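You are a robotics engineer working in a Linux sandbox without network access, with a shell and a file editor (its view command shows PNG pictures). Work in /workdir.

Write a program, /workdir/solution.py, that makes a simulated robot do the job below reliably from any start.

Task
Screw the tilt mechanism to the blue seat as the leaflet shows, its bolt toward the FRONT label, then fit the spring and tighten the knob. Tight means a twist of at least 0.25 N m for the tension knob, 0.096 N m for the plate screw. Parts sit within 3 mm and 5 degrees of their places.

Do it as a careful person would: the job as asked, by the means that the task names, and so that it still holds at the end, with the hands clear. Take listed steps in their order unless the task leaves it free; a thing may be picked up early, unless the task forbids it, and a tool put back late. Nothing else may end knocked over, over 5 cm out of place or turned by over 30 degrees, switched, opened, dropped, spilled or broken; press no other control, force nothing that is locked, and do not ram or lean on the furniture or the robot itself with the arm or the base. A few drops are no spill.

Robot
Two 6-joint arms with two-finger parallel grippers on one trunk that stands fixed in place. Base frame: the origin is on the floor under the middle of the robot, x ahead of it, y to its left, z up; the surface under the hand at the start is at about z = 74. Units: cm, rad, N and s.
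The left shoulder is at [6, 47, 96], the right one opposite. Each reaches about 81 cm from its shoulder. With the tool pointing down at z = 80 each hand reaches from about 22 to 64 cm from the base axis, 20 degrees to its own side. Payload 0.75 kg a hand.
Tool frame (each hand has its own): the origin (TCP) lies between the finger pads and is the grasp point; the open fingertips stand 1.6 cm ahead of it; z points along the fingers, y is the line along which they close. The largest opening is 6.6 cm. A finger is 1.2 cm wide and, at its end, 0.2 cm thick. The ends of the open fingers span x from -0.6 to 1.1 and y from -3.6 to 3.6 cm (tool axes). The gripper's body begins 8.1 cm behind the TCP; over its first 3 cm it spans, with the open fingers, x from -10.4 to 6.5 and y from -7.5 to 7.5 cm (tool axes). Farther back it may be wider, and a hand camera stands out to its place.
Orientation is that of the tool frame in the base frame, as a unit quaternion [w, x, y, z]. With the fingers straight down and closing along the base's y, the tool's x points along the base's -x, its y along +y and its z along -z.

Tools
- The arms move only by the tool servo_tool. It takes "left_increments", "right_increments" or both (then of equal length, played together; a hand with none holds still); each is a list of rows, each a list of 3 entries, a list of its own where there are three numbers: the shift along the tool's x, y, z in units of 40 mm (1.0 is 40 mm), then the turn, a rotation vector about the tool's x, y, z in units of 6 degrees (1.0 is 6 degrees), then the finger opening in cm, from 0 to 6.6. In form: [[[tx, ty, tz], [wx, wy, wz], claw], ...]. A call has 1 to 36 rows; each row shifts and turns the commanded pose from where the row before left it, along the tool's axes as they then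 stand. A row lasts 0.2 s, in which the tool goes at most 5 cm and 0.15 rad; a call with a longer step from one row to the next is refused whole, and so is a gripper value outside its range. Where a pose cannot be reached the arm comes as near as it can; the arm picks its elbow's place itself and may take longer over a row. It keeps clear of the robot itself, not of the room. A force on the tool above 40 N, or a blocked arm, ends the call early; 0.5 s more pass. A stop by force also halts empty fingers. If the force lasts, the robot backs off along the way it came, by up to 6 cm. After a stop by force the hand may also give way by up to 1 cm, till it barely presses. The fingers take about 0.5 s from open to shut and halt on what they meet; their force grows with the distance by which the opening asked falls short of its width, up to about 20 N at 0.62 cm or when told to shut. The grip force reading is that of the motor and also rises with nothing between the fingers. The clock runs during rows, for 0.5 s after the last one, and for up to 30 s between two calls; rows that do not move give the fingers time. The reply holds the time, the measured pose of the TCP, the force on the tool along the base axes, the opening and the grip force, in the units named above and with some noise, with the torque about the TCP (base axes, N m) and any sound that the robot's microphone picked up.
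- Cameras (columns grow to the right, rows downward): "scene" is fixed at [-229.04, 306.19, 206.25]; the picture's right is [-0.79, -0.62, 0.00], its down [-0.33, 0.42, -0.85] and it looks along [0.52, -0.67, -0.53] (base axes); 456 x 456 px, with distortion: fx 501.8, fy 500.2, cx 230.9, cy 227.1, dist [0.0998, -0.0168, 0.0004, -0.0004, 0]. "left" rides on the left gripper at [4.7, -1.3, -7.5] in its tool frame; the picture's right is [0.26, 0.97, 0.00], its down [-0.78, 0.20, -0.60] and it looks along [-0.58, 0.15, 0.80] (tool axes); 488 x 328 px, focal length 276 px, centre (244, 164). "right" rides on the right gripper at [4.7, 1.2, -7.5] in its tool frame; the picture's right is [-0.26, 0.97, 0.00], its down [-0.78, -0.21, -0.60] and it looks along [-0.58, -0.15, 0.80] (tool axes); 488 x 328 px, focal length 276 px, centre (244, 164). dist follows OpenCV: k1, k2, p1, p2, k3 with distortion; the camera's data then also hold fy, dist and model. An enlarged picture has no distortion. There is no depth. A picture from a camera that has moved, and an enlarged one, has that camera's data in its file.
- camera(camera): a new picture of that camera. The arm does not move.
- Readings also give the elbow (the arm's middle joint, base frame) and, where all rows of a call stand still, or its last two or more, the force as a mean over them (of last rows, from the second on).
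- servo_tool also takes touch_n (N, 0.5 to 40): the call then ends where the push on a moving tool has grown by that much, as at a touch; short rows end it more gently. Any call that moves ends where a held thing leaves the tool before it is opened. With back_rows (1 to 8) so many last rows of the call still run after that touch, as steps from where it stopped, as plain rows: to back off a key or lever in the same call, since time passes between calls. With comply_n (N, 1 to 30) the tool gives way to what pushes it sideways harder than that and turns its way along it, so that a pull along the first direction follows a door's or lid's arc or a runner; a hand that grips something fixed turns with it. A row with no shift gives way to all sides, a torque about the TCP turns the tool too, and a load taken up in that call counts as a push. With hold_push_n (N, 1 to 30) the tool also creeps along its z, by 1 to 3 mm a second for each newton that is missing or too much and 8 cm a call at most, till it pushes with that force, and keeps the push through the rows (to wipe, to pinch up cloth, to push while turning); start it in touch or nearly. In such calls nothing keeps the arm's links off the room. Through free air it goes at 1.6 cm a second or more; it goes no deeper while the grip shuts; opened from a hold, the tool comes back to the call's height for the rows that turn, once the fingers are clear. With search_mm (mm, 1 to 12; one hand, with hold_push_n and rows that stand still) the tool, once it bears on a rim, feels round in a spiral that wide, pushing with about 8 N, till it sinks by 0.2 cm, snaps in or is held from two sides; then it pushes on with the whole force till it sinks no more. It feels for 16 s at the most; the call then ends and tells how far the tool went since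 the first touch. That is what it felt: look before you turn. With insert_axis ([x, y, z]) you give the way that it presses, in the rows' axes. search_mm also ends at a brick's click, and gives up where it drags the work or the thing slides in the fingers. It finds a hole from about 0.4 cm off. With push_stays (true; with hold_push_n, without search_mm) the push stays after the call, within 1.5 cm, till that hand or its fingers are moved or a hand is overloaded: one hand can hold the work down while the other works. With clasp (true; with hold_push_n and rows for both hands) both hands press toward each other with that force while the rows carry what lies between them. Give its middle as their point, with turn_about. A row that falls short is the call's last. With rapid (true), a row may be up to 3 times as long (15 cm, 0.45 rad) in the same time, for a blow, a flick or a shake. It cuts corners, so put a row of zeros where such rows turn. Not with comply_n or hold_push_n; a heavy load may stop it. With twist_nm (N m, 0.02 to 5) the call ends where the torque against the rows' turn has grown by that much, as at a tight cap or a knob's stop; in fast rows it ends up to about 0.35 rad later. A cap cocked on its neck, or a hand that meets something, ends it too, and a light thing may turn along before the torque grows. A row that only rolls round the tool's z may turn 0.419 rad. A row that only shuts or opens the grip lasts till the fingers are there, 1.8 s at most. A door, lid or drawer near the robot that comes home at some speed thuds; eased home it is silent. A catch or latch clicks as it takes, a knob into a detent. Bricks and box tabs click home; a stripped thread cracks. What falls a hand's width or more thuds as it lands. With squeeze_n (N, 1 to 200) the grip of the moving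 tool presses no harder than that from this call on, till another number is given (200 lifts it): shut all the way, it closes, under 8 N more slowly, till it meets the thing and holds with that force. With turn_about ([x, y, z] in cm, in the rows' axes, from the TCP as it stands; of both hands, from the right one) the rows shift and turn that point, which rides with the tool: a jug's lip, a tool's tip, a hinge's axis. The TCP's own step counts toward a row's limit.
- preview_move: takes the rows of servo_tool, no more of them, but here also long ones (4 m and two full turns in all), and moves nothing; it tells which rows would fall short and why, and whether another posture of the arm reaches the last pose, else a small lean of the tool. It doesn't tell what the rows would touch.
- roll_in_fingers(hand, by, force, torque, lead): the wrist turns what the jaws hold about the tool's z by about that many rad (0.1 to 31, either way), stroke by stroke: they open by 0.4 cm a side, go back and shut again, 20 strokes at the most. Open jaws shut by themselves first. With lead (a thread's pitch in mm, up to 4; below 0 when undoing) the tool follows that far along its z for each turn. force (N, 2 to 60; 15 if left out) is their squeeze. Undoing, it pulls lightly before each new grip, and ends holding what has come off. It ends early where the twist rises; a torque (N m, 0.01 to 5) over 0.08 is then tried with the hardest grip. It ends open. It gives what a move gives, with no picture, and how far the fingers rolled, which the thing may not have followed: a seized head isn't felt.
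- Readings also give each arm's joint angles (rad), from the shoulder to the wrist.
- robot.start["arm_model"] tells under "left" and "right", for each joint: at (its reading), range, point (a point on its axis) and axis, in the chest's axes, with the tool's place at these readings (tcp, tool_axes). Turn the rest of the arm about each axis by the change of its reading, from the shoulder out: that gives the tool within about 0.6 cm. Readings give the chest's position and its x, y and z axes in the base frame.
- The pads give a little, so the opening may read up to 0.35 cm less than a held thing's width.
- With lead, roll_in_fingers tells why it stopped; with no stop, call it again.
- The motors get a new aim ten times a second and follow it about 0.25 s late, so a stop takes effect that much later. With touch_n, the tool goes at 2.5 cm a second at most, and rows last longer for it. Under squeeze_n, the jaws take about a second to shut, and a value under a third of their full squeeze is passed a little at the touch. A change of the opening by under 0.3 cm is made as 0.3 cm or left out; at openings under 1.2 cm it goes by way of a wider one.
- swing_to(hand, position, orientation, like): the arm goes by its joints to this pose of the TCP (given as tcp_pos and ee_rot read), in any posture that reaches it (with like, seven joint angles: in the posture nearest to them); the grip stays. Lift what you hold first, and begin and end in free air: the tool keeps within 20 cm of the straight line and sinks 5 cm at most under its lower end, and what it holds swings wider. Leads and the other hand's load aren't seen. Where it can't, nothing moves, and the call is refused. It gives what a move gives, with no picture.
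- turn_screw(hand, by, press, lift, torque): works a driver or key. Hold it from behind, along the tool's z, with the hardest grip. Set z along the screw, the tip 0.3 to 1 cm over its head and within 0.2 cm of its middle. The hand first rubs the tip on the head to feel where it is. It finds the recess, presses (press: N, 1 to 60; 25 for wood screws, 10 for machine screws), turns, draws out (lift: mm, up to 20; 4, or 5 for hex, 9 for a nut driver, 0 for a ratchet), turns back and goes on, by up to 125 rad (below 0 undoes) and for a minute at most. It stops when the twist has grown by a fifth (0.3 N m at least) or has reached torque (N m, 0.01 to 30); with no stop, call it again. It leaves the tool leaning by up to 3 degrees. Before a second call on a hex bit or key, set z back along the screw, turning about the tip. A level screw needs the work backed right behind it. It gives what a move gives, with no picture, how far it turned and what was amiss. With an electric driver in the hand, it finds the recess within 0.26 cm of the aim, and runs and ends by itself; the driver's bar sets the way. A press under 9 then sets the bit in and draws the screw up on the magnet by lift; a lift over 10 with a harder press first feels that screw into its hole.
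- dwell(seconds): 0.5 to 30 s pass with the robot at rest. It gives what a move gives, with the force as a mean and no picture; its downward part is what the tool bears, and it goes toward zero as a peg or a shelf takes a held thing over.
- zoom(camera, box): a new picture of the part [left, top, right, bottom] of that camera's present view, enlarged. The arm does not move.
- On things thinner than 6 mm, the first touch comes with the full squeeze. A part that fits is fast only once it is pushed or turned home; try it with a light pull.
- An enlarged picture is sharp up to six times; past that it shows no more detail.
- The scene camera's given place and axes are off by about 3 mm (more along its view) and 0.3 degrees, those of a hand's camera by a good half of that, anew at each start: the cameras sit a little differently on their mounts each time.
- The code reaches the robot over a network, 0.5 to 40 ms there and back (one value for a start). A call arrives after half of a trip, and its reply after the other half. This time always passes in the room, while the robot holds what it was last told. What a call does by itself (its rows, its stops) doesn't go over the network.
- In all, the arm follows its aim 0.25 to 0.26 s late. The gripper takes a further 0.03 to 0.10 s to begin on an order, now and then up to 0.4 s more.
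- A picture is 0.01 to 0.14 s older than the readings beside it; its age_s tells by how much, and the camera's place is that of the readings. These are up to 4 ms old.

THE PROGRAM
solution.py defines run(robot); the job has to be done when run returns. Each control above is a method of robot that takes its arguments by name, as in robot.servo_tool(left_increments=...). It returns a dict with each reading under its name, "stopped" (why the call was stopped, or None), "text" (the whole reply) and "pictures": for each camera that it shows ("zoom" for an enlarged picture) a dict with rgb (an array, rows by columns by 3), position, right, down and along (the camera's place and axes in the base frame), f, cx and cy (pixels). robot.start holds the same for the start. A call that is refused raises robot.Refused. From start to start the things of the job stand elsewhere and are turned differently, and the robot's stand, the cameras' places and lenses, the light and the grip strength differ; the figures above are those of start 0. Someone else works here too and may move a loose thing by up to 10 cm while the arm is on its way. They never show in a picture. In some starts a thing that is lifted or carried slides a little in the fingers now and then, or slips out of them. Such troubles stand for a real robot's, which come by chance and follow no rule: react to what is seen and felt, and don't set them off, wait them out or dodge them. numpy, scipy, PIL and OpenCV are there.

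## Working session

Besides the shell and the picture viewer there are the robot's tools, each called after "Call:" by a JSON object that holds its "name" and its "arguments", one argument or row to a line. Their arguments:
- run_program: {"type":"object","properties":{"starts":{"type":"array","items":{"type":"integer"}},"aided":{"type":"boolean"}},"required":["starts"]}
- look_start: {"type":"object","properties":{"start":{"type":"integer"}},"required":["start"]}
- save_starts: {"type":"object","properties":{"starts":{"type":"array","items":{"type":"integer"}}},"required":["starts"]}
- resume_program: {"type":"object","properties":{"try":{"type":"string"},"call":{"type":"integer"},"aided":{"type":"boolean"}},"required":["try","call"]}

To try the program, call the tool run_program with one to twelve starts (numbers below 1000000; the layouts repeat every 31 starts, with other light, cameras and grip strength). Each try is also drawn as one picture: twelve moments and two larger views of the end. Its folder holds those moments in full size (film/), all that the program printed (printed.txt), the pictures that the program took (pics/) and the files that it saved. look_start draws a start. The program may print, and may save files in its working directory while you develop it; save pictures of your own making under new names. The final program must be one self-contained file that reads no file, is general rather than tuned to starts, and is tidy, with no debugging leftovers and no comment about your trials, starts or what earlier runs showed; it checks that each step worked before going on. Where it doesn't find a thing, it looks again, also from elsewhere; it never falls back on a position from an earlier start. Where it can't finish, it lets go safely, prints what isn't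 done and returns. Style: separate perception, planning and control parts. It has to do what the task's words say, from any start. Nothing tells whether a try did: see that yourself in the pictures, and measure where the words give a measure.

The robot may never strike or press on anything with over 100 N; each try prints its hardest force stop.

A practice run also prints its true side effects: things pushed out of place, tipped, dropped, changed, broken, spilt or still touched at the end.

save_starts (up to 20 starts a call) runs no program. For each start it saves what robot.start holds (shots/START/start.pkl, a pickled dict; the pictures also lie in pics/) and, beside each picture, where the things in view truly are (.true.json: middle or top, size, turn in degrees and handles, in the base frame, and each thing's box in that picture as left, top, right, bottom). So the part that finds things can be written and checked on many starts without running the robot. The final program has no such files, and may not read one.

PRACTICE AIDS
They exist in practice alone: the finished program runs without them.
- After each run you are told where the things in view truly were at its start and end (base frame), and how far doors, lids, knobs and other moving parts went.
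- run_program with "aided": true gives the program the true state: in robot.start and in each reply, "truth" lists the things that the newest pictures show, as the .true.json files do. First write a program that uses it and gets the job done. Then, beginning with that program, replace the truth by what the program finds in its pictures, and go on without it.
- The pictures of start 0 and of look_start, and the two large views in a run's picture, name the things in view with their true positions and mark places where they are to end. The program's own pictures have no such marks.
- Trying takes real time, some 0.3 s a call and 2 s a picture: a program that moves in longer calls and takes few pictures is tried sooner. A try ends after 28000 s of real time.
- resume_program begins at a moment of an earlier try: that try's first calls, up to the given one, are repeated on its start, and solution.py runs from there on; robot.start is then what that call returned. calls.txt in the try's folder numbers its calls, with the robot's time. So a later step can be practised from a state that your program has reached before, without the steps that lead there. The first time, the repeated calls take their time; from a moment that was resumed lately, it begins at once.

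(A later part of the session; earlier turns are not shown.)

```bash
cd /workdir && cat src/30_perception.py src/25_parts.py
```

```text
# ---- finding the things

def locate(views, kind, centre, half, yaw=None, needed=0.6):
    """Looks for an upright thing of a kind within half of a centre, and near a yaw if that is given."""
    if kind.PERIOD == 0:
        yaws = [0.0]
    else:
        turn = 1.5 * kind.STEP / max(np.linalg.norm(o.points[:, :2], axis=1).max() for o in kind.EDGES)
        yaws = np.arange(0, kind.PERIOD, turn) if yaw is None else yaw + np.arange(-3, 4) * turn
    fits = [fit_outlines(views, kind.EDGES, pose, 2 * kind.STEP, "xyt" if kind.PERIOD else "xy", needed)
            for score, pose in search(views, kind.EDGES, centre, half, kind.STEP, yaws, 2, needed) if score > kind.SCORE]
    pose, share = max(fits, key=lambda fit: fit[1], default=(None, 0.0))
    return pose if share > kind.SHARE else None


def stands_at(view, kind, pose):
    """Whether a picture from any side shows a round thing at a place."""
    score = search([view], kind.EDGES, pose.p, 0.4, kind.STEP, needed=0.25)[0][0]
    dbg('      stands %.2f' % score)
    return score > 0.6 * kind.SCORE


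def find_hole(view, centre, half):
    """The middle of a hole in the plate, on the seat's level; None if none shows."""
    top, foot = (Outline.circle([0, 0, z], Mechanism.HOLE, count=90, glossy=True) for z in (Mechanism.PLATE, 0.0))
    far_side = foot.outward @ (view.pose.p - centre) < -0.3 * norm((view.pose.p - centre)[:2])
    score, pose = search([view], [top, foot.part(far_side)], centre, half, 0.015)[0]
    return pose.p if score > 0.36 else None


def find_nut_below(view, hole, half):
    """The middle of the insert that shows through a hole of the plate; None if none shows."""
    step, sight = 0.012, view.pose.p - hole
    plan, parallax = Plan(view, hole, half + 0.32, step), sight[:2] / sight[2]
    cells = np.arange(len(plan.seen)) - len(plan.seen) // 2
    spots = np.dstack(np.meshgrid(cells, cells)) * step
    for height in (0.0, Mechanism.PLATE):
        plan.seen &= np.linalg.norm(spots + height * parallax, axis=-1) < Mechanism.HOLE - 0.015
    spokes = Outline.circle([0, 0, 0], 1.0, count=150).outward[:, :2]
    rim, floor = Seat.BORE * spokes, Seat.BORE * spokes + Seat.BORE_DEPTH * parallax
    shown = np.linalg.norm(floor, axis=1) < Seat.BORE - 0.03
    places = np.round(np.vstack([rim, floor[shown]]) / step).astype(int) + 26
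    score = 0
    for image, values in zip([*plan.slopes(brightness), plan.seen], [*-np.vstack([spokes, spokes[shown]]).T, -0.45]):
        kernel = np.zeros((53, 53), np.float32)
        np.add.at(kernel, (places[:, 1], places[:, 0]), values)
        score = score + cv2.filter2D(image.astype(np.float32), -1, kernel, borderType=cv2.BORDER_CONSTANT)
    return hole + np.r_[spots[score > 0.93 * score.max()].mean(0), 0] if score.max() > 14 else None


def find_hole_and_nut(view, centre, half):
    """A hole of the plate and the insert below it (nan if that is hidden); None if no hole shows."""
    hole = find_hole(view, centre, half)
    nut = None if hole is None else find_nut_below(view, hole, 0.6)
    return None if hole is None else (hole, np.full(3, np.nan) if nut is None else nut)


def find_head(view, centre, half, on_wood):
    """The middle of an upright screw's head, on the level of centre; None if none shows."""
    score, pose = search([view], Screw.ON_WOOD if on_wood else Screw.ON_PLATE, centre, half, 0.02)[0]
    dbg('      head %.2f' % score, pose.p - centre)
    return pose.p if score > (0.7 if on_wood else 0.45) else None


def find_bolt(view, centre, half):
    """The middle of the bolt's end; None if it does not show."""
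    score, pose = search([view], Mechanism.BOLT_END, centre, half, 0.02)[0]
    dbg('      bolt %.2f' % score, pose.p - centre)
    return pose.p if score > 0.45 else None


def find_spring_on_bolt(views, spot):
    """The foot of the spring if it stands round the bolt at a spot, else None."""
    score, pose = search(views, Spring.RING, spot, 0.9, 0.06)[0] if views else (0.0, None)
    dbg('      ring %.2f' % score)
    return pose.p if score > 0.55 else None


def find_knob_on_bolt(views, spot):
    """The foot of the knob if it sits on the bolt near a spot, else None."""
    pose, share = fit_outlines(views, Knob.EDGES, Pose(spot), 0.6, "xyz", 0.3) if len(views) > 1 else (None, 0.0)
    dbg('      knob %.2f' % share, pose and pose.p - spot)
    return pose.p if share > 0.25 and norm((pose.p - spot)[:2]) < 1.2 else None


def find_mouth(view, centre, half):
    """The middle of the driver's empty hole in the tool block; None if it does not show."""
    score, pose = search([view], ToolBlock.MOUTH, centre, half, 0.03)[0]
    dbg('      mouth %.2f' % score, pose.p - centre)
    return pose.p if score > 0.6 else None


def find_held_driver(view, pose):
    """The pose of the driver in the camera's own hand, by its body; None if it is not there."""
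    view.gap += 4   # the fingers pass behind the outline
    tool = view.arm.tool(view.q)
    flat = tool.inverse() @ pose
    side = flat.R[:, np.abs(flat.R[1]).argmax()]
    flat = Pose(R=turn_between(side * np.sign(side[1]), [0, 1, 0])) @ flat
    pose = tool @ flat.shifted([0, -flat.p[1], 0])
    for reach, free in ((1.5, "xzb"), (0.4, "xyzb"), (0.15, "xyzbt")):
        pose, share = fit_outlines([view], Driver.body(pose.inverse()(view.pose.p)), pose, reach, free, 0.3, tool)
    dbg('      body %.2f' % share)
    return pose if share > 0.45 else None


def find_bit(view, pose):
    """The held driver's pose, sharpened by an enlarged picture of its bit."""
    eye = view.pose.p
    parts = [part.at(pose, eye) for part in Driver.bit(pose.inverse()(eye))]
    sights = np.vstack([part.points for part in parts]) - eye
    level = (eye - pose.p + sights * (pose.p[2] - eye[2]) / sights[:, 2:]) * [1, 1, 0]
    outline = Outline(level, np.vstack([part.outward for part in parts]), faint, glossy=True)
    score, found = search([view], [outline], pose.p, 0.25, 0.015)[0]
    dbg('      bit %.2f' % score, pose.inverse()(found.p))
    return Pose(found.p, pose.R) if score > 0.45 else pose


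def spot_fallen(view, kind, centre, half):
    """Where, near a point of the ground, a picture shows something like a fallen thing: (score, pose) pairs."""
    return [found for tilt in kind.TILTS[:2] for found in search_shape(
        [view], kind.LOOK, deg(tilt), centre, half, kind.SIZE / 25,
        np.radians(np.arange(0, 360 if tilt else 1, 24)), 3) if found[0] > 0.35]


def fit_fallen(views, kind, centres):
    """The best (score, pose) for a fallen thing near one of some points of the ground, by several pictures."""
    def best(tilt, centre, half, step, yaws):
        score, pose = search_shape(views, kind.LOOK, deg(tilt), centre, half, step, yaws)[0]
        return score, pose, tilt, np.r_[pose(resting(kind.PROFILE, deg(tilt)).inverse().p)[:2], centre[2]]

    rough = [best(tilt, centre, 0.7 * kind.SIZE, kind.SIZE / 35, np.radians(np.arange(0, 360 if tilt % 180 else 1, 15)))
             for tilt in kind.TILTS for centre in centres]
    dbg('      fallen', ['%d/%.1f:%.2f' % (f[2], f[3][2], f[0]) for f in rough])
    _, pose, tilt, centre = max(rough, key=lambda fit: fit[0])
    yaws = pose.yaw + np.radians(np.arange(-12, 13, 2)) if tilt % 180 else [0.0]
    return best(tilt, centre, 0.1 * kind.SIZE, kind.SIZE / 70, yaws)[:2]


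def find_nuts(view, centre, half):
    """The seat's threaded inserts that show in a view, as points on the seat's level."""
    found = []
    for score, pose in search([view], Seat.NUT, centre, half, 0.1, count=6):
        if score > 0.55 and view.shows(Outline.circle(pose.p, 1.0).points, 3, 0.3).all():
            pose, share = fit_outlines([view], Seat.NUT[:2], pose, 0.25)
            if share > 0.55:
                found.append(pose.p)
    return np.array(found).reshape(-1, 3)


def fit_level(model, found):
    """The level pose that brings model points nearest to found points."""
    a, b = model - model.mean(0), found - found.mean(0)
    R = rot_z(math.atan2((a[:, 0] * b[:, 1] - a[:, 1] * b[:, 0]).sum(), (a[:, :2] * b[:, :2]).sum()))
    return Pose(found.mean(0) - R @ model.mean(0), R)


def fit_some(model, found, slack):
    """The level pose that brings four or three model points within slack of found ones; None if there is none."""
    known = np.flatnonzero(np.isfinite(found).all(1))
    for count in (4, 3):
        fits = [(fit_level(model[some], found[some]), some) for some in map(list, itertools.combinations(known, count))]
        miss, pose = min(((np.abs(pose(model[some]) - found[some]).max(), pose) for pose, some in fits),
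                         key=lambda fit: fit[0], default=(math.inf, None))
        if miss < slack:
            return pose
    return None


def apart(one, other):
    """How far the four holes lie from each other, at worst, in two poses."""
    return np.linalg.norm(one(Seat.HOLES) - other(Seat.HOLES), axis=1).max()


def seat_from_nuts(found):
    """The seat's pose but for a half turn, from three or four inserts; None if they form no such pattern."""
    for count in (4, 3):
        for chosen in itertools.permutations(found, count):
            for model in (Seat.HOLES[:count], Seat.HOLES[-count:]):
                pose = fit_level(model, np.array(chosen))
                if np.linalg.norm(pose(model) - chosen, axis=1).max() < 1.6:
                    return pose
    return None


def label_side(views, seat):
    """+1 if the yellow FRONT label lies toward the pose's x, -1 if it lies opposite, 0 if that is unclear."""
    shares = []
    for side in (1, -1):
        spots = seat(Seat.LABEL * [side, 1, 1])
        values = np.concatenate([warmth(view.sample(spots))[view.shows(spots, 2, 0.3)] for view in views])
        shares.append((values > 0.7).mean() if len(values) > 30 else None)
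    front, back = shares
    if front is None or back is None or abs(front - back) < 0.3:
        return 0
    return 1 if front > back else -1


class Calibration:
    """Fits both arms' errors and the seat's place to sightings of the seat's inserts."""

    def __init__(self, arms):
        self.arms = arms
        self.sightings = []

    def add(self, view, seat, found):
        """Notes the found inserts that lie near their expected places; gives their number."""
        gaps = np.linalg.norm(seat(Seat.HOLES)[:, None] - found, axis=2)
        pairs = [(k, row.argmin()) for k, row in enumerate(gaps) if len(row) and row.min() < 5]
        if pairs:
            holes, picks = np.array(pairs).T
            self.sightings.append((view, holes, view.project(found[picks])))
        return len(pairs)

    def solve(self, seat):
        """Gives the seat's pose and each view's miss in pixels."""
        size = len(Arm.SPREAD)

        def misses(values):
            for i, arm in enumerate(self.arms):
                arm.calibrate(values[3 + i * size:3 + (i + 1) * size] * Arm.SPREAD)
            holes = seat.nudged(np.array([values[0], values[1], 0, 0, 0, values[2] / 20]))(Seat.HOLES)
            return [view.project(holes[which]) - pixels for view, which, pixels in self.sightings]

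        def residuals(values):
            return np.concatenate([miss.ravel() / 0.25 for miss in misses(values)] + [values[:3] / 10, values[3:] / 1.5])

        begin = np.concatenate([np.zeros(3)] + [arm.values / Arm.SPREAD for arm in self.arms])
        values = least_squares(residuals, begin, loss="soft_l1", f_scale=3, max_nfev=30, ftol=1e-5).x
        errors = np.array([np.abs(miss).max() for miss in misses(values)])
        return seat.nudged(np.array([values[0], values[1], 0, 0, 0, values[2] / 20])), errors

    @staticmethod
    def telling(arm, postures, points, count):
        """Of many postures, the few whose pictures of the points tell most about the arm's errors."""
        values, slopes = arm.values, []
        views = [View(arm, q, 6.6) for q in postures]
        shown = [points[view.shows(points, 20, 0.8)] for view in views]
        for change in np.vstack([np.zeros(len(values)), np.diag(0.1 * Arm.SPREAD)]):
            arm.calibrate(values + change)
            slopes.append([view.project(part).ravel() for view, part in zip(views, shown)])
        arm.calibrate(values)
        gains = [np.array(pixels[1:]) - pixels[0] for pixels in zip(*slopes)]
        gains = [J @ J.T / (0.1 * 0.25) ** 2 for J in gains]
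        known, chosen = np.eye(len(values)), []
        for _ in range(min(count, len(gains))):
            chosen.append(max((i for i in range(len(gains)) if i not in chosen),
                              key=lambda i: np.linalg.slogdet(known + gains[i])[1]))
            known = known + gains[chosen[-1]]
        return [postures[i] for i in chosen]


# ---- the things: their sizes, and the edges by which they are known

TABLE = 74.0


def grid(xs, ys, z=0.0):
    return np.array([[(x, y, z) for x in xs] for y in ys])


class Seat:
    """Frame: the middle of the inserts, on the upturned underside; x toward the FRONT label."""

    TOP = TABLE + 5.8
    HOLES = np.array([[10.5, 7.5, 0], [-10.5, 7.5, 0], [-10.5, -7.5, 0], [10.5, -7.5, 0]])
    NUT = [Outline.circle([0, 0, 0], 0.92), Outline.circle([0, 0, 0], 0.29, -1, count=24),
           Outline.circle([0, 0, 0], 0.92, shade=warmth, count=24)]
    BORE, BORE_DEPTH = 0.3, 1.52
    BOXES = [((-18, -19, -4.2), (18, 19, 0)), ((-16.8, -17.8, -5.8), (16.8, 17.8, 0))]
    CORNER = 10.0
    FREE = np.array([[0, -11.5, 0], [7.5, 13, 0], [-15, 0, 0], [15, 0, 0]])
    LABEL = grid(np.linspace(12.8, 15.2, 7), np.linspace(-3.5, 3.5, 15))


def mirrored(quarter):
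    """A polygon from its corners in the first quadrant."""
    half = np.vstack([quarter, np.array(quarter)[::-1] * [-1, 1]])
    return np.vstack([half, -half])


class Mechanism:
    """Frame: the middle of the holes, on the plate's underside; x toward the bolt."""

    NAME, STEP, PERIOD, SCORE, SHARE = "tilt mechanism", 0.3, 2 * math.pi, 0.35, 0.35
    PLATE, HOLE = 0.28, 0.367
    BOLT = np.array([5.5, 0.0, 9.76])
    BOLT_END = [Outline.circle([0, 0, 0], 0.3, count=70, glossy=True), Outline.circle([0, 0, -0.2], 0.4, glossy=True)]
    RIM = Outline.polygon(mirrored([(11.52, 0.5), (11.65, 3.3), (12.0, 6.0), (12.0, 8.3), (11.5, 8.9), (9.3, 8.9),
                                    (8.7, 8.2), (8.05, 6.85), (6.8, 5.6), (4.6, 4.8), (0.5, 4.64)]),
                          PLATE, -1, 0.6, depth=-PLATE)
    MARKS = [Outline.rectangle((-10.0, -2.3), (-8.0, 2.3), PLATE), Outline.circle([-2.2, 0, 5.08], 1.9, count=32),
             Outline.circle([-2.2, 0, 5.08], 1.5, -1, count=32)]
    EDGES = [RIM] + MARKS
    BOXES = [((-12, -9, 0), (12, 9, 0.3)), ((-4.7, -2.8, 0), (8.2, 2.8, 4.0)), ((-4.1, -1.9, 0), (-0.3, 1.9, 5.1)),
             ((5.0, -0.5, 0), (6.0, 0.5, 9.8)), ((-3.4, 0, 0), (-1.6, 13, 3.2)), ((-5.5, 12, 0), (0.5, 19.7, 3.2))]
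    SPHERES = ([(x, y, 0.6, 0.6) for x in (-11.4, 11.4) for y in (-8.3, -3, 3, 8.3)]
               + [(x, 0, 2.5, 2.8) for x in (-3, 2, 6)] + [(5.5, 0, 9, 0.8), (-2.5, 11, 2.3, 1), (-2.5, 17.5, 2.3, 2.2)])
    WEIGHT, WIDTH = 11.0, 5.57
    GRIPS = [Pose([0.3, 0, z], leaning(0, deg(lean))) for z, lean in ((2.3, 0), (2.3, 12), (2.6, 25), (3.0, 38))]
    # Places on the housing's walls that a fingertip can push, and the way of the push.
    PUSHES = np.array([[(x, -2.8, 3.0), (0, 1, 0)] for x in (-3.9, 0.8, 3.0, 7.4)]
                      + [[(x, 2.8, 3.0), (0, -1, 0)] for x in (0.3, 3.0, 7.4)]
                      + [[(x, y, 3.0), (way, 0, 0)] for x, way in ((-4.7, 1), (8.2, -1)) for y in (-1.9, 0, 1.9)]
                      + [[(x, 2.8 * side, 3.0), unit((way, -side, 0))] for x, way in ((-4.7, 1), (8.2, -1)) for side in (-1, 1)])
    MIDDLE_OF_WEIGHT, GYRATION = np.array([0.8, 0.6, 0.0]), 8.0


class ScrewBlock:
    NAME, STEP, PERIOD, SCORE, SHARE = "screw block", 0.25, math.pi, 0.25, 0.4
    EDGES = [Outline.rectangle((-7.5, -2.2), (7.5, 2.2), 2.0, shade=redness, depth=2.0)]
    HEADS = np.array([[x, 0, 3.15] for x in (-5.25, -1.75, 1.75, 5.25)])
    BOXES = [((-7.5, -2.2, 0), (7.5, 2.2, 2.0)), ((-5.8, -0.5, 0), (5.8, 0.5, 3.15))]


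class Screw:
    """Frame: the middle of the head's top."""

    NAME = "screw"
    TIP = np.array([0.0, 0.0, -2.0])
    STANDING = Seat.TOP + 1.3
    ON_PLATE = [Outline.circle([0, 0, 0], 0.41, count=70), Outline.circle([0, 0, -0.13], 0.525, count=70, glossy=True)]
    ON_WOOD = [Outline.circle([0, 0, -0.13], 0.525, -1, count=90, shade=redness)]
    PROFILE = [(0, 0.41), (-0.13, 0.525), (-0.38, 0.525), (-0.38, 0.3), (-1.9, 0.3), (-2.0, 0.21)]
    LOOK, SIZE, TILTS = Patch(PROFILE, glitter), 2.0, (0, 79, 180)
    SPHERES = [(0, 0, -0.3, 0.55), (0, 0, -1.6, 0.4)]
    OPENING, WIDTHS, NEAR = 2.4, (0.88, 1.12), 0.8

    @staticmethod
    def grasp(place, R):
        """The tool's pose that holds the head by the lower corner of the fingertips."""
        return Pose(place(-0.25 * UP) - R @ [-0.33 * R[2, 0], 0.0, 1.3], R)


class Spring:
    NAME, STEP, PERIOD, SCORE, SHARE = "spring", 0.12, 0, 0.4, 0.3
    HEIGHT, GRIP, SEATED = 4.0, 2.7, Seat.TOP + 4.05
    EDGES = [Outline.circle([0, 0, 3.8], 1.05, -1), Outline.circle([0, 0, 3.8], 1.43, -1, shade=warmth, depth=-3.6)]
    RING = [Outline.circle([0, 0, 3.8], 1.05, -1), Outline.circle([0, 0, 3.8], 1.43)]
    PROFILE = [(0, 1.43), (HEIGHT, 1.43)]
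    LOOK, SIZE, TILTS = Patch(PROFILE, glitter), 5.0, (0, 90)
    BOXES = [((-1.5, -1.5, 0), (1.5, 1.5, HEIGHT))]
    SPHERES = [(0, 0, 1, 1.8), (0, 0, 3, 1.8)]
    OPENING, WIDTHS, NEAR = 5.0, (2.6, 3.15), 5.2

    @classmethod
    def grasp(cls, place, R):
        return Pose(place(cls.GRIP * UP), R)


class Knob:
    NAME, STEP, PERIOD, SCORE, SHARE = "tension knob", 0.15, 0, 0.55, 0.5
    HEIGHT, GRIP, SEATED = 4.8, 3.4, Seat.TOP + 6.25
    EDGES = [Outline.circle([0, 0, HEIGHT], 2.08), Outline.circle([0, 0, HEIGHT], 0.42, -1, count=24)]
    PROFILE = [(0, 2.25), (0.8, 2.68), (4.2, 2.65), (HEIGHT, 2.35)]
    LOOK, SIZE, TILTS = Contour(PROFILE, [(0, 1.72, -1), (HEIGHT, 2.08, 1)]), 6.0, (0, 90, 180)
    BOXES = [((-2.6, -2.6, 0), (2.6, 2.6, HEIGHT))]
    SPHERES = [(0, 0, 2.4, 3.3)]
    OPENING, WIDTHS, NEAR = 6.6, (4.3, 5.5), 5.2
    TRAVEL = 0.75

    @classmethod
    def grasp(cls, place, R):
        return Pose(place(cls.GRIP * UP), R)


class ToolBlock:
    """Frame: x toward the electric driver's hole."""

    NAME, STEP, PERIOD, SCORE, SHARE = "tool block", 0.3, math.pi, 0.2, 0.3
    EDGES = [Outline.rectangle((-9.5, -3.5), (9.5, 3.5), 7.0, shade=redness, depth=7.0, spacing=0.4)]
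    HOLE = np.array([4.2, 0.0, 0.6])
    MOUTH = [Outline.circle([0, 0, 0], 0.6, -1, count=80)]
    BOXES = [((-9.5, -3.5, 0), (9.5, 3.5, 7.0)), ((-6.0, -1.8, 0), (-2.4, 1.8, 19.7))]


class Driver:
    """Frame: the tip of the bit."""

    NAME, STEP, PERIOD, SCORE, SHARE = "electric screwdriver", 0.08, math.pi / 2, 0.3, 0.35
    LENGTH = 22.0
    EDGES = [Outline.polygon(mirrored([(0.5, 0.08), (0.08, 0.08), (0.08, 0.5)]), LENGTH, -1, 0.08, shade=warmth),
             Outline.rectangle((-2.05, -2.05), (2.05, 2.05), LENGTH - 0.2, shade=warmth, depth=10.5)]
    BOXES = [((-2.1, -2.6, 8.6), (2.1, 2.1, LENGTH)), ((-0.4, -0.4, 0), (0.4, 0.4, 9))]
    SPHERES = [(0, 0, z, 2.6) for z in (12.5, 16, 19.8)] + [(0, 0, 10, 2.2)] + [(0, 0, z, 0.5) for z in (0.5, 2, 3.5, 5, 6.5)]
    WEIGHT, WIDTH = 3.5, 4.16

    @staticmethod
    def grip(height, face):
        """A grip from the side with the camera on top, from where it sees the bit."""
        return Pose(height * UP, leaning(face * math.pi / 2, deg(76), math.pi))

    @staticmethod
    def body(eye):
        """The sides and the lower edge of the yellow body as they show from an eye before one of its faces."""
        front = np.round(unit(eye * [1, 1, 0]))
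        side = np.cross(UP, front)
        a, b = (1.45 * (front + k * side) + 11.85 * UP for k in (-1, 1))
        return [Outline.flank(start, end, 0.65, eye, toward, shade=yellowness)
                for start, end, toward in ((a, a + 9 * UP, -side), (b, b + 9 * UP, side), (a, b, front))]

    @staticmethod
    def bit(eye):
        """The end of the bit and the side of it that the way bar leaves free, as they show from such an eye."""
        front = np.round(unit(eye * [1, 1, 0]))
        side = unit(eye * [1, 1, 0] - front * (eye @ front))
        end = Outline.circle([0, 0, 0.95], 0.3, count=70)
        return [end.part(end.outward @ unit(2 * front + side) > -0.1),
                Outline.flank(0.95 * UP, 2 * UP, 0.3, eye, side, 0.1), Outline.flank(2.2 * UP, 5 * UP, 0.33, eye, side)]
```

```bash
cd /workdir && cat dev/e44.py && cat dev/rec2.py | head -120 && cat dev/off.py && cat t76.py && cat ck.sh par.sh
```

```text
def stages(rb,J): return (('cal',lambda:print(J.calibrate().round(2),J.seat.p)),('mech',lambda:MechanismStep(J).run()),('right',J.survey_tools),('screws',lambda:ScrewStep(J).run()),('driver',lambda:DriverStep(J).run()),('spring',lambda:J.__dict__.setdefault('B',BoltStep(J)).fit(Spring)),('knob',lambda:J.B.fit(Knob)),('tight',lambda:J.B.tighten()))
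def upto(rb,J,last=None):
    done=J.__dict__.setdefault('done',[])
    for name,f in stages(rb,J):
        if name not in done:
            f(); done.append(name); ckpt(rb,J,name)
        if name==last: return
def body(rb,J):
    upto(rb,J); J.stand_down()
def run(robot): guarded(robot,body)
# emulated slips: SLIP(hand) tells whether this carry is to be dropped
SLIP=lambda hand: False
RNG=np.random.default_rng(1)
_travel,_play=Hand.travel,Hand.play
def travel(s,goal,ignore=()):
    s.slip_at=None
    if len(s.body.load) and SLIP(s): s.slip_at=RNG.uniform(0.05,0.95)*norm(s.arm.tool(goal).p-s.pose.p); s.slip_from=s.pose.p
    _travel(s,goal,ignore)
    if s.slip_at is not None: s.slip_at=0; s.play([[[0,0,0],[0,0,0],0.0]])
def play(s,rows,**o):
    if getattr(s,'slip_at',None) is None: return _play(s,rows,**o)
    P=s.pose
    for n,r in enumerate(rows):
        P=P@Pose(np.array(r[0])*4,exp_rot(np.array(r[1])*deg(6)))
        if norm(P.p-s.slip_from)>=s.slip_at:
            s.slip_at=None; g=max(s.gap+0.35,1.25); z=[[0,0,0],[0,0,0],g]
            _play(s,rows[:n]+[[r[0],r[1],g] for r in (rows[n:]+[z]*3)[:3]]+[z]*2); s.command=s.q; s.grip(0.0); s.rest(1.0)
            print('SLIPPED at',s.pose.p.round(1),s.gap,[(t['name'][:12],t['centre'],t.get('tilt')) for t in truth(s.link.reading,'') if norm((t['centre']-s.pose.p)[:2])<12 and 'seat' not in t['name'] and 'mech' not in t['name']])
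            raise Dropped('emulated')
    return _play(s,rows,**o)
Hand.travel,Hand.play=travel,play
import pickle,time
np.set_printoptions(precision=3, suppress=True, linewidth=170)
class Rec:
    def __init__(s, robot):
        s.base = 0; s._r = robot; s.start = robot.start; s.Refused = robot.Refused; s.log = [('start', {}, robot.start)]; s.t0=time.time()
    def __getattr__(s, name):
        def f(**kw):
            try: o = getattr(s._r, name)(**kw)
            except s.Refused as e:
                print('REFUSED',name,str(e)[:150]); raise
            s.log.append((name, kw, o)); return o
        return f
    def save(s): pickle.dump(s.log, open('log.pkl', 'wb')); print('real %.0f s, %d calls'%(time.time()-s.t0,len(s.log)))
CAL={4:{'left': [0.01401, -0.00215, -0.00964, -0.04375, -0.00688, -0.02042, -0.00768, -0.11561, -0.05139, 0.00386, 0.00635, 0.0669, 0.04458, 0.06517, -0.00172, 0.00097, 1e-05], 'right': [0.00781, 0.00171, -0.00201, -0.02454, -0.01719, -0.00305, -0.00291, 0.1145, -0.04471, -0.00158, -0.00147, 0.16434, 0.15966, 0.01816, -0.00291, -0.00055, -0.00013]},
8:{'left': [-0.00342, 0.00643, 0.00664, -0.00038, -0.01755, 0.06659, -0.00189, 0.03259, 0.06862, -0.0007, -0.0085, -0.04134, -0.15075, 0.11043, -0.00192, 0.0006, -7e-05], 'right': [-0.00108, 0.00014, 0.00035, 0.01371, -0.02479, 0.0022, -0.00523, -0.03483, -0.03796, 0.00101, -0.00035, 0.22588, 0.05596, -0.46636, 0.00058, 0.00087, 1e-05]}}
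def truth(o,name): return [t for t in o.get('truth',[]) if name in t['name']]
def notes(o): return [l[:150] for l in o['text'].split('\n') if not any(l.startswith(k) for k in ('t:','left_','right_','chest','head pan','left joints','right joints','stops so far','stopped in'))]
def tr(o,*names):
    for t in o.get('truth',[]):
        if any(n in t['name'] for n in names): print('     ',t['name'][:22],t['centre'],'yaw',t.get('yaw'),'tilt',t.get('tilt'),t.get('now',''))
def sayt(rb,H,tip=(0,0,0),tag=''):
    o=H.link.reading; P=H.pose
    print('#%d'%(len(rb.log)-1),'t%.1f'%o['t'],tag,H.name[0],P(tip).round(2),'F',o.get(H.name+'_mean force',o[H.name+'_force']),'T',o[H.name+'_torque'],'gap',H.gap,o['stopped'] or '',notes(o) or '')
import io,base64,zlib
def ckpt(rb,J,name):
    J.link.call('dwell',seconds=0.5)
    class P(pickle.Pickler):
        def persistent_id(s,o):
            if o is rb: return 'robot'
            if o is J.link.reading: return 'reading'
            if isinstance(o,type) and globals().get(o.__name__) is o and o.__module__==Pose.__module__: return o.__name__
            if isinstance(o,View): return 'None'
    for h in (J.left,J.right): h._joints=None,None
    b=io.BytesIO(); P(b).dump(J); n=len(rb.log)-1+rb.base
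    pickle.dump((n,b.getvalue()),open(name+'.ck','wb')); print('checkpoint',name,'call',n,'t',J.link.reading['t'],'cpu %.0f'%time.process_time())
def restore(rb,blob=None):
    n,b=pickle.loads(blob or zlib.decompress(base64.b64decode(CKPT if not isinstance(CKPT,dict) else CKPT[min(CKPT,key=lambda t:abs(t-rb.start["t"]))])))
    class U(pickle.Unpickler):
        def persistent_load(s,k): return rb if k=='robot' else rb.start if k=='reading' else None if k=='None' else globals()[k]
    rb.base=n; J=U(io.BytesIO(b)).load()
    for h in (J.left,J.right): h.body.__dict__.setdefault('weight',0.0)
    J.set_seat(J.seat); J.__dict__.setdefault('heads',[None]*4)
    return J
import traceback
def guarded(robot,body):
    rb=Rec(robot); import builtins; f=open('o.txt','w')
    globals()['print']=lambda *a: builtins.print('#%d'%(len(rb.log)-1+rb.base),*a,file=f,flush=True)
    try: body(rb,restore(rb) if 'CKPT' in globals() else Bench(rb))
    except Exception as e:
        print(traceback.format_exc()); builtins.print(repr(e)[:300])
    finally: rb.save(); f.close()
_restore=restore
def restore(rb,blob=None):
    J=_restore(rb,blob); J.obstacles['wall']=[Box([-50,-300,0],[300,-61,300])]
    for h in (J.left,J.right): h.__dict__.setdefault('lag',np.zeros(6)); h.__dict__.setdefault('origin',h.command); h.__dict__.setdefault('pivot',None); J.link.__dict__.setdefault('clicks',0)
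    return J
def dbg(*a): print(*a)
Box.corner=0.0
import glob,sys
for f_ in sorted(glob.glob('/workdir/src/[1-6]*.py')): exec(compile(open(f_).read(),f_,'exec'))
exec(open('/workdir/dev/rec2.py').read())
def load(run,cal=None):
    L=pickle.load(open(run+'/log.pkl','rb')); st=L[0][2]
    A={h:Arm(h,st) for h in ('left','right')}
    if cal:
        for h in A: A[h].calibrate(cal[h])
    last=st; out={}; prev=st
    for i,(n,kw,o) in enumerate(L):
        if 'left_tcp_pos' in o and n not in ('camera','zoom'): prev=last; last=o
        if n in('camera','zoom') and kw['camera']!='scene':
            h=kw['camera']; pic=list(o['pictures'].values())[0]
            v=View(A[h],A[h].joints_of(last),last[h+'_finger_gap'],pic); v.reply=o; v.last=last; v.prev=prev; v.i=i; v.pic=pic; out[i]=v
    return out,L,A
def tri(obs):
    A=np.zeros((3,3)); b=np.zeros(3)
    for v,uv in obs:
        d=unit(v.rays(uv)); M=np.eye(3)-np.outer(d,d); A+=M; b+=M@v.pose.p
    P=np.linalg.solve(A,b); return P,[round(norm(v.project(P)-uv),1) for v,uv in obs]
def ortho(v,F,z,xr,yr,s=30):
    xs=np.arange(xr[0],xr[1],1/s); ys=np.arange(yr[1],yr[0],-1/s); X,Y=np.meshgrid(xs,ys)
    return v.sample(F(np.dstack([X,Y,np.full_like(X,z)])))[...,::-1].clip(0,255).astype('u1')
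def tile(ims,cols,out='m1.png'):
    h=max(i.shape[0] for i in ims); w=max(i.shape[1] for i in ims)
    ims=[np.pad(i if i.ndim==3 else np.dstack([i]*3),((0,h-i.shape[0]+2),(0,w-i.shape[1]+2),(0,0))).clip(0,255).astype('u1') for i in ims]
    while len(ims)%cols: ims.append(np.zeros_like(ims[0]))
    cv2.imwrite(out,np.vstack([np.hstack(ims[i:i+cols]) for i in range(0,len(ims),cols)]))
def bgr(v): return np.ascontiguousarray(v.rgb[...,::-1]).astype('u1')
def gam(im,g=0.6): return (255*(np.clip(im,0,255)/255.)**g).astype('u1')
def loadcal(run):
    c=pickle.load(open(run+'/cal.pkl','rb')); V,L,A=load(run,c); return V,L,A,Pose(*c['seat']),c['n']

class _RB:
    def __init__(s,st): s.start=st; s.base=0; s.Refused=Exception
def loadck(run,name='cal',src=None):
    L=pickle.load(open(run+'/log.pkl','rb')); J=restore(_RB(L[-1][2] if 'left_tcp_pos' in L[-1][2] else L[0][2]),open((src or run)+'/'+name+'.ck','rb').read())
    A={'left':J.left.arm,'right':J.right.arm}; last=L[0][2]; V={}
    base=0 if 'arm_model' in L[0][2] and L[0][2]['t']==0 else pickle.load(open((src or run)+'/'+name+'.ck','rb'))[0]
    for i,(n,kw,o) in enumerate(L):
        if 'left_tcp_pos' in o and n not in ('camera','zoom'): last=o
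        if n in('camera','zoom') and kw['camera']!='scene':
            h=kw['camera']; oh='left' if h=='right' else 'right'; pic=list(o['pictures'].values())[0]
            b=Body(A[oh]); b.opening=last[oh+'_finger_gap']; c,r=b.spheres(A[oh].joints_of(last))
            v=View(A[h],A[h].joints_of(last),last[h+'_finger_gap'],pic,(c[0],r)); v.reply=o; v.last=last; v.i=i+base; V[i+base]=v
    return J,V,{i+base:l for i,l in enumerate(L)}
def draw(v,outlines,pose,s=2):
    im=cv2.resize(gam(bgr(v),0.7),None,fx=s,fy=s,interpolation=cv2.INTER_CUBIC)
    for o in outlines:
        p=o.at(pose,v.pose.p); sh=v.shows(p.points,3,0.25)
        for uv,k in zip(v.project(p.points),sh):
            if abs(uv).max()<2000: cv2.circle(im,tuple((uv*s).astype(int).tolist()),1,(0,255,0) if k else (0,0,255),-1)
    return im
exec(open('dev/off.py').read())
import re
rows=[]
for run in sorted(glob.glob('runs/0[5-8]*')):
    try: L=pickle.load(open(run+'/log.pkl','rb'))
    except Exception: continue
    for i,(n,kw,o) in enumerate(L):
        m=re.search(r"(left|right) hand out of reach[^\n]*",o['text'])
        if m: rows.append((run[5:],i,m.group(1),re.sub(r'row \d+','',m.group(0))[58:130],np.delete(o[m.group(1)+'_joint angles'],2),o[m.group(1)+'_finger_gap']))
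st=pickle.load(open('runs/088_start109/log.pkl','rb'))[0][2]; A={h:Arm(h,st) for h in('left','right')}
seen=set()
for run,i,h,txt,q,gap in rows:
    key=(run,h,txt[:25],tuple(q.round(0)))
    if key in seen: continue
    seen.add(key); b=Body(A[h]); b.opening=gap; c,r=b.spheres(q); c=c[0]
    d=np.array([B.distance(c[16:])-r[16:] for B in Planner.TRUNK]); k=np.unravel_index(d.argmin(),d.shape)
    g=Planner.gaps(c[None,16:],r[16:],c[None,3:16],r[3:16])[0]
    print(run,i,h,txt,q.round(2),'trunk %.1f'%d.min(),k[0],c[16+k[1]].round(1),r[16+k[1]],'self %.1f'%g.min(),g.argmin())
#!/bin/bash
# ck.sh checkpointfile devfile
cd /workdir; cat src/[1-6]*.py dev/rec2.py $2 > solution.py
python - "$1" >> solution.py <<'P'
import sys,base64,zlib,pickle
b=open(sys.argv[1],'rb').read(); print('CKPT=%r'%base64.b64encode(zlib.compress(b))); print('call',pickle.loads(b)[0],file=sys.stderr)
P
#!/bin/bash
# par.sh name devfile runs... : embeds several checkpoints, chosen by the clock at the resume
cd /workdir; n=$1; f=$2; shift; shift; cat src/[1-6]*.py dev/rec2.py $f > solution.py
python - $n "$@" >> solution.py <<'P'
import sys,base64,zlib,pickle
d={}
for r in sys.argv[2:]:
    b=open(f'{r}/{sys.argv[1]}.ck','rb').read(); n=pickle.loads(b)[0]; L=pickle.load(open(r+'/log.pkl','rb'))
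    first=[l for l in open(r+'/o.txt') if 'checkpoint '+sys.argv[1]+' ' in l][-1].split(); t=float(first[first.index('t')+1])
    d[t]=base64.b64encode(zlib.compress(b)); print(r,'call',n,file=sys.stderr)
print('CKPT=%r'%d)
P
```

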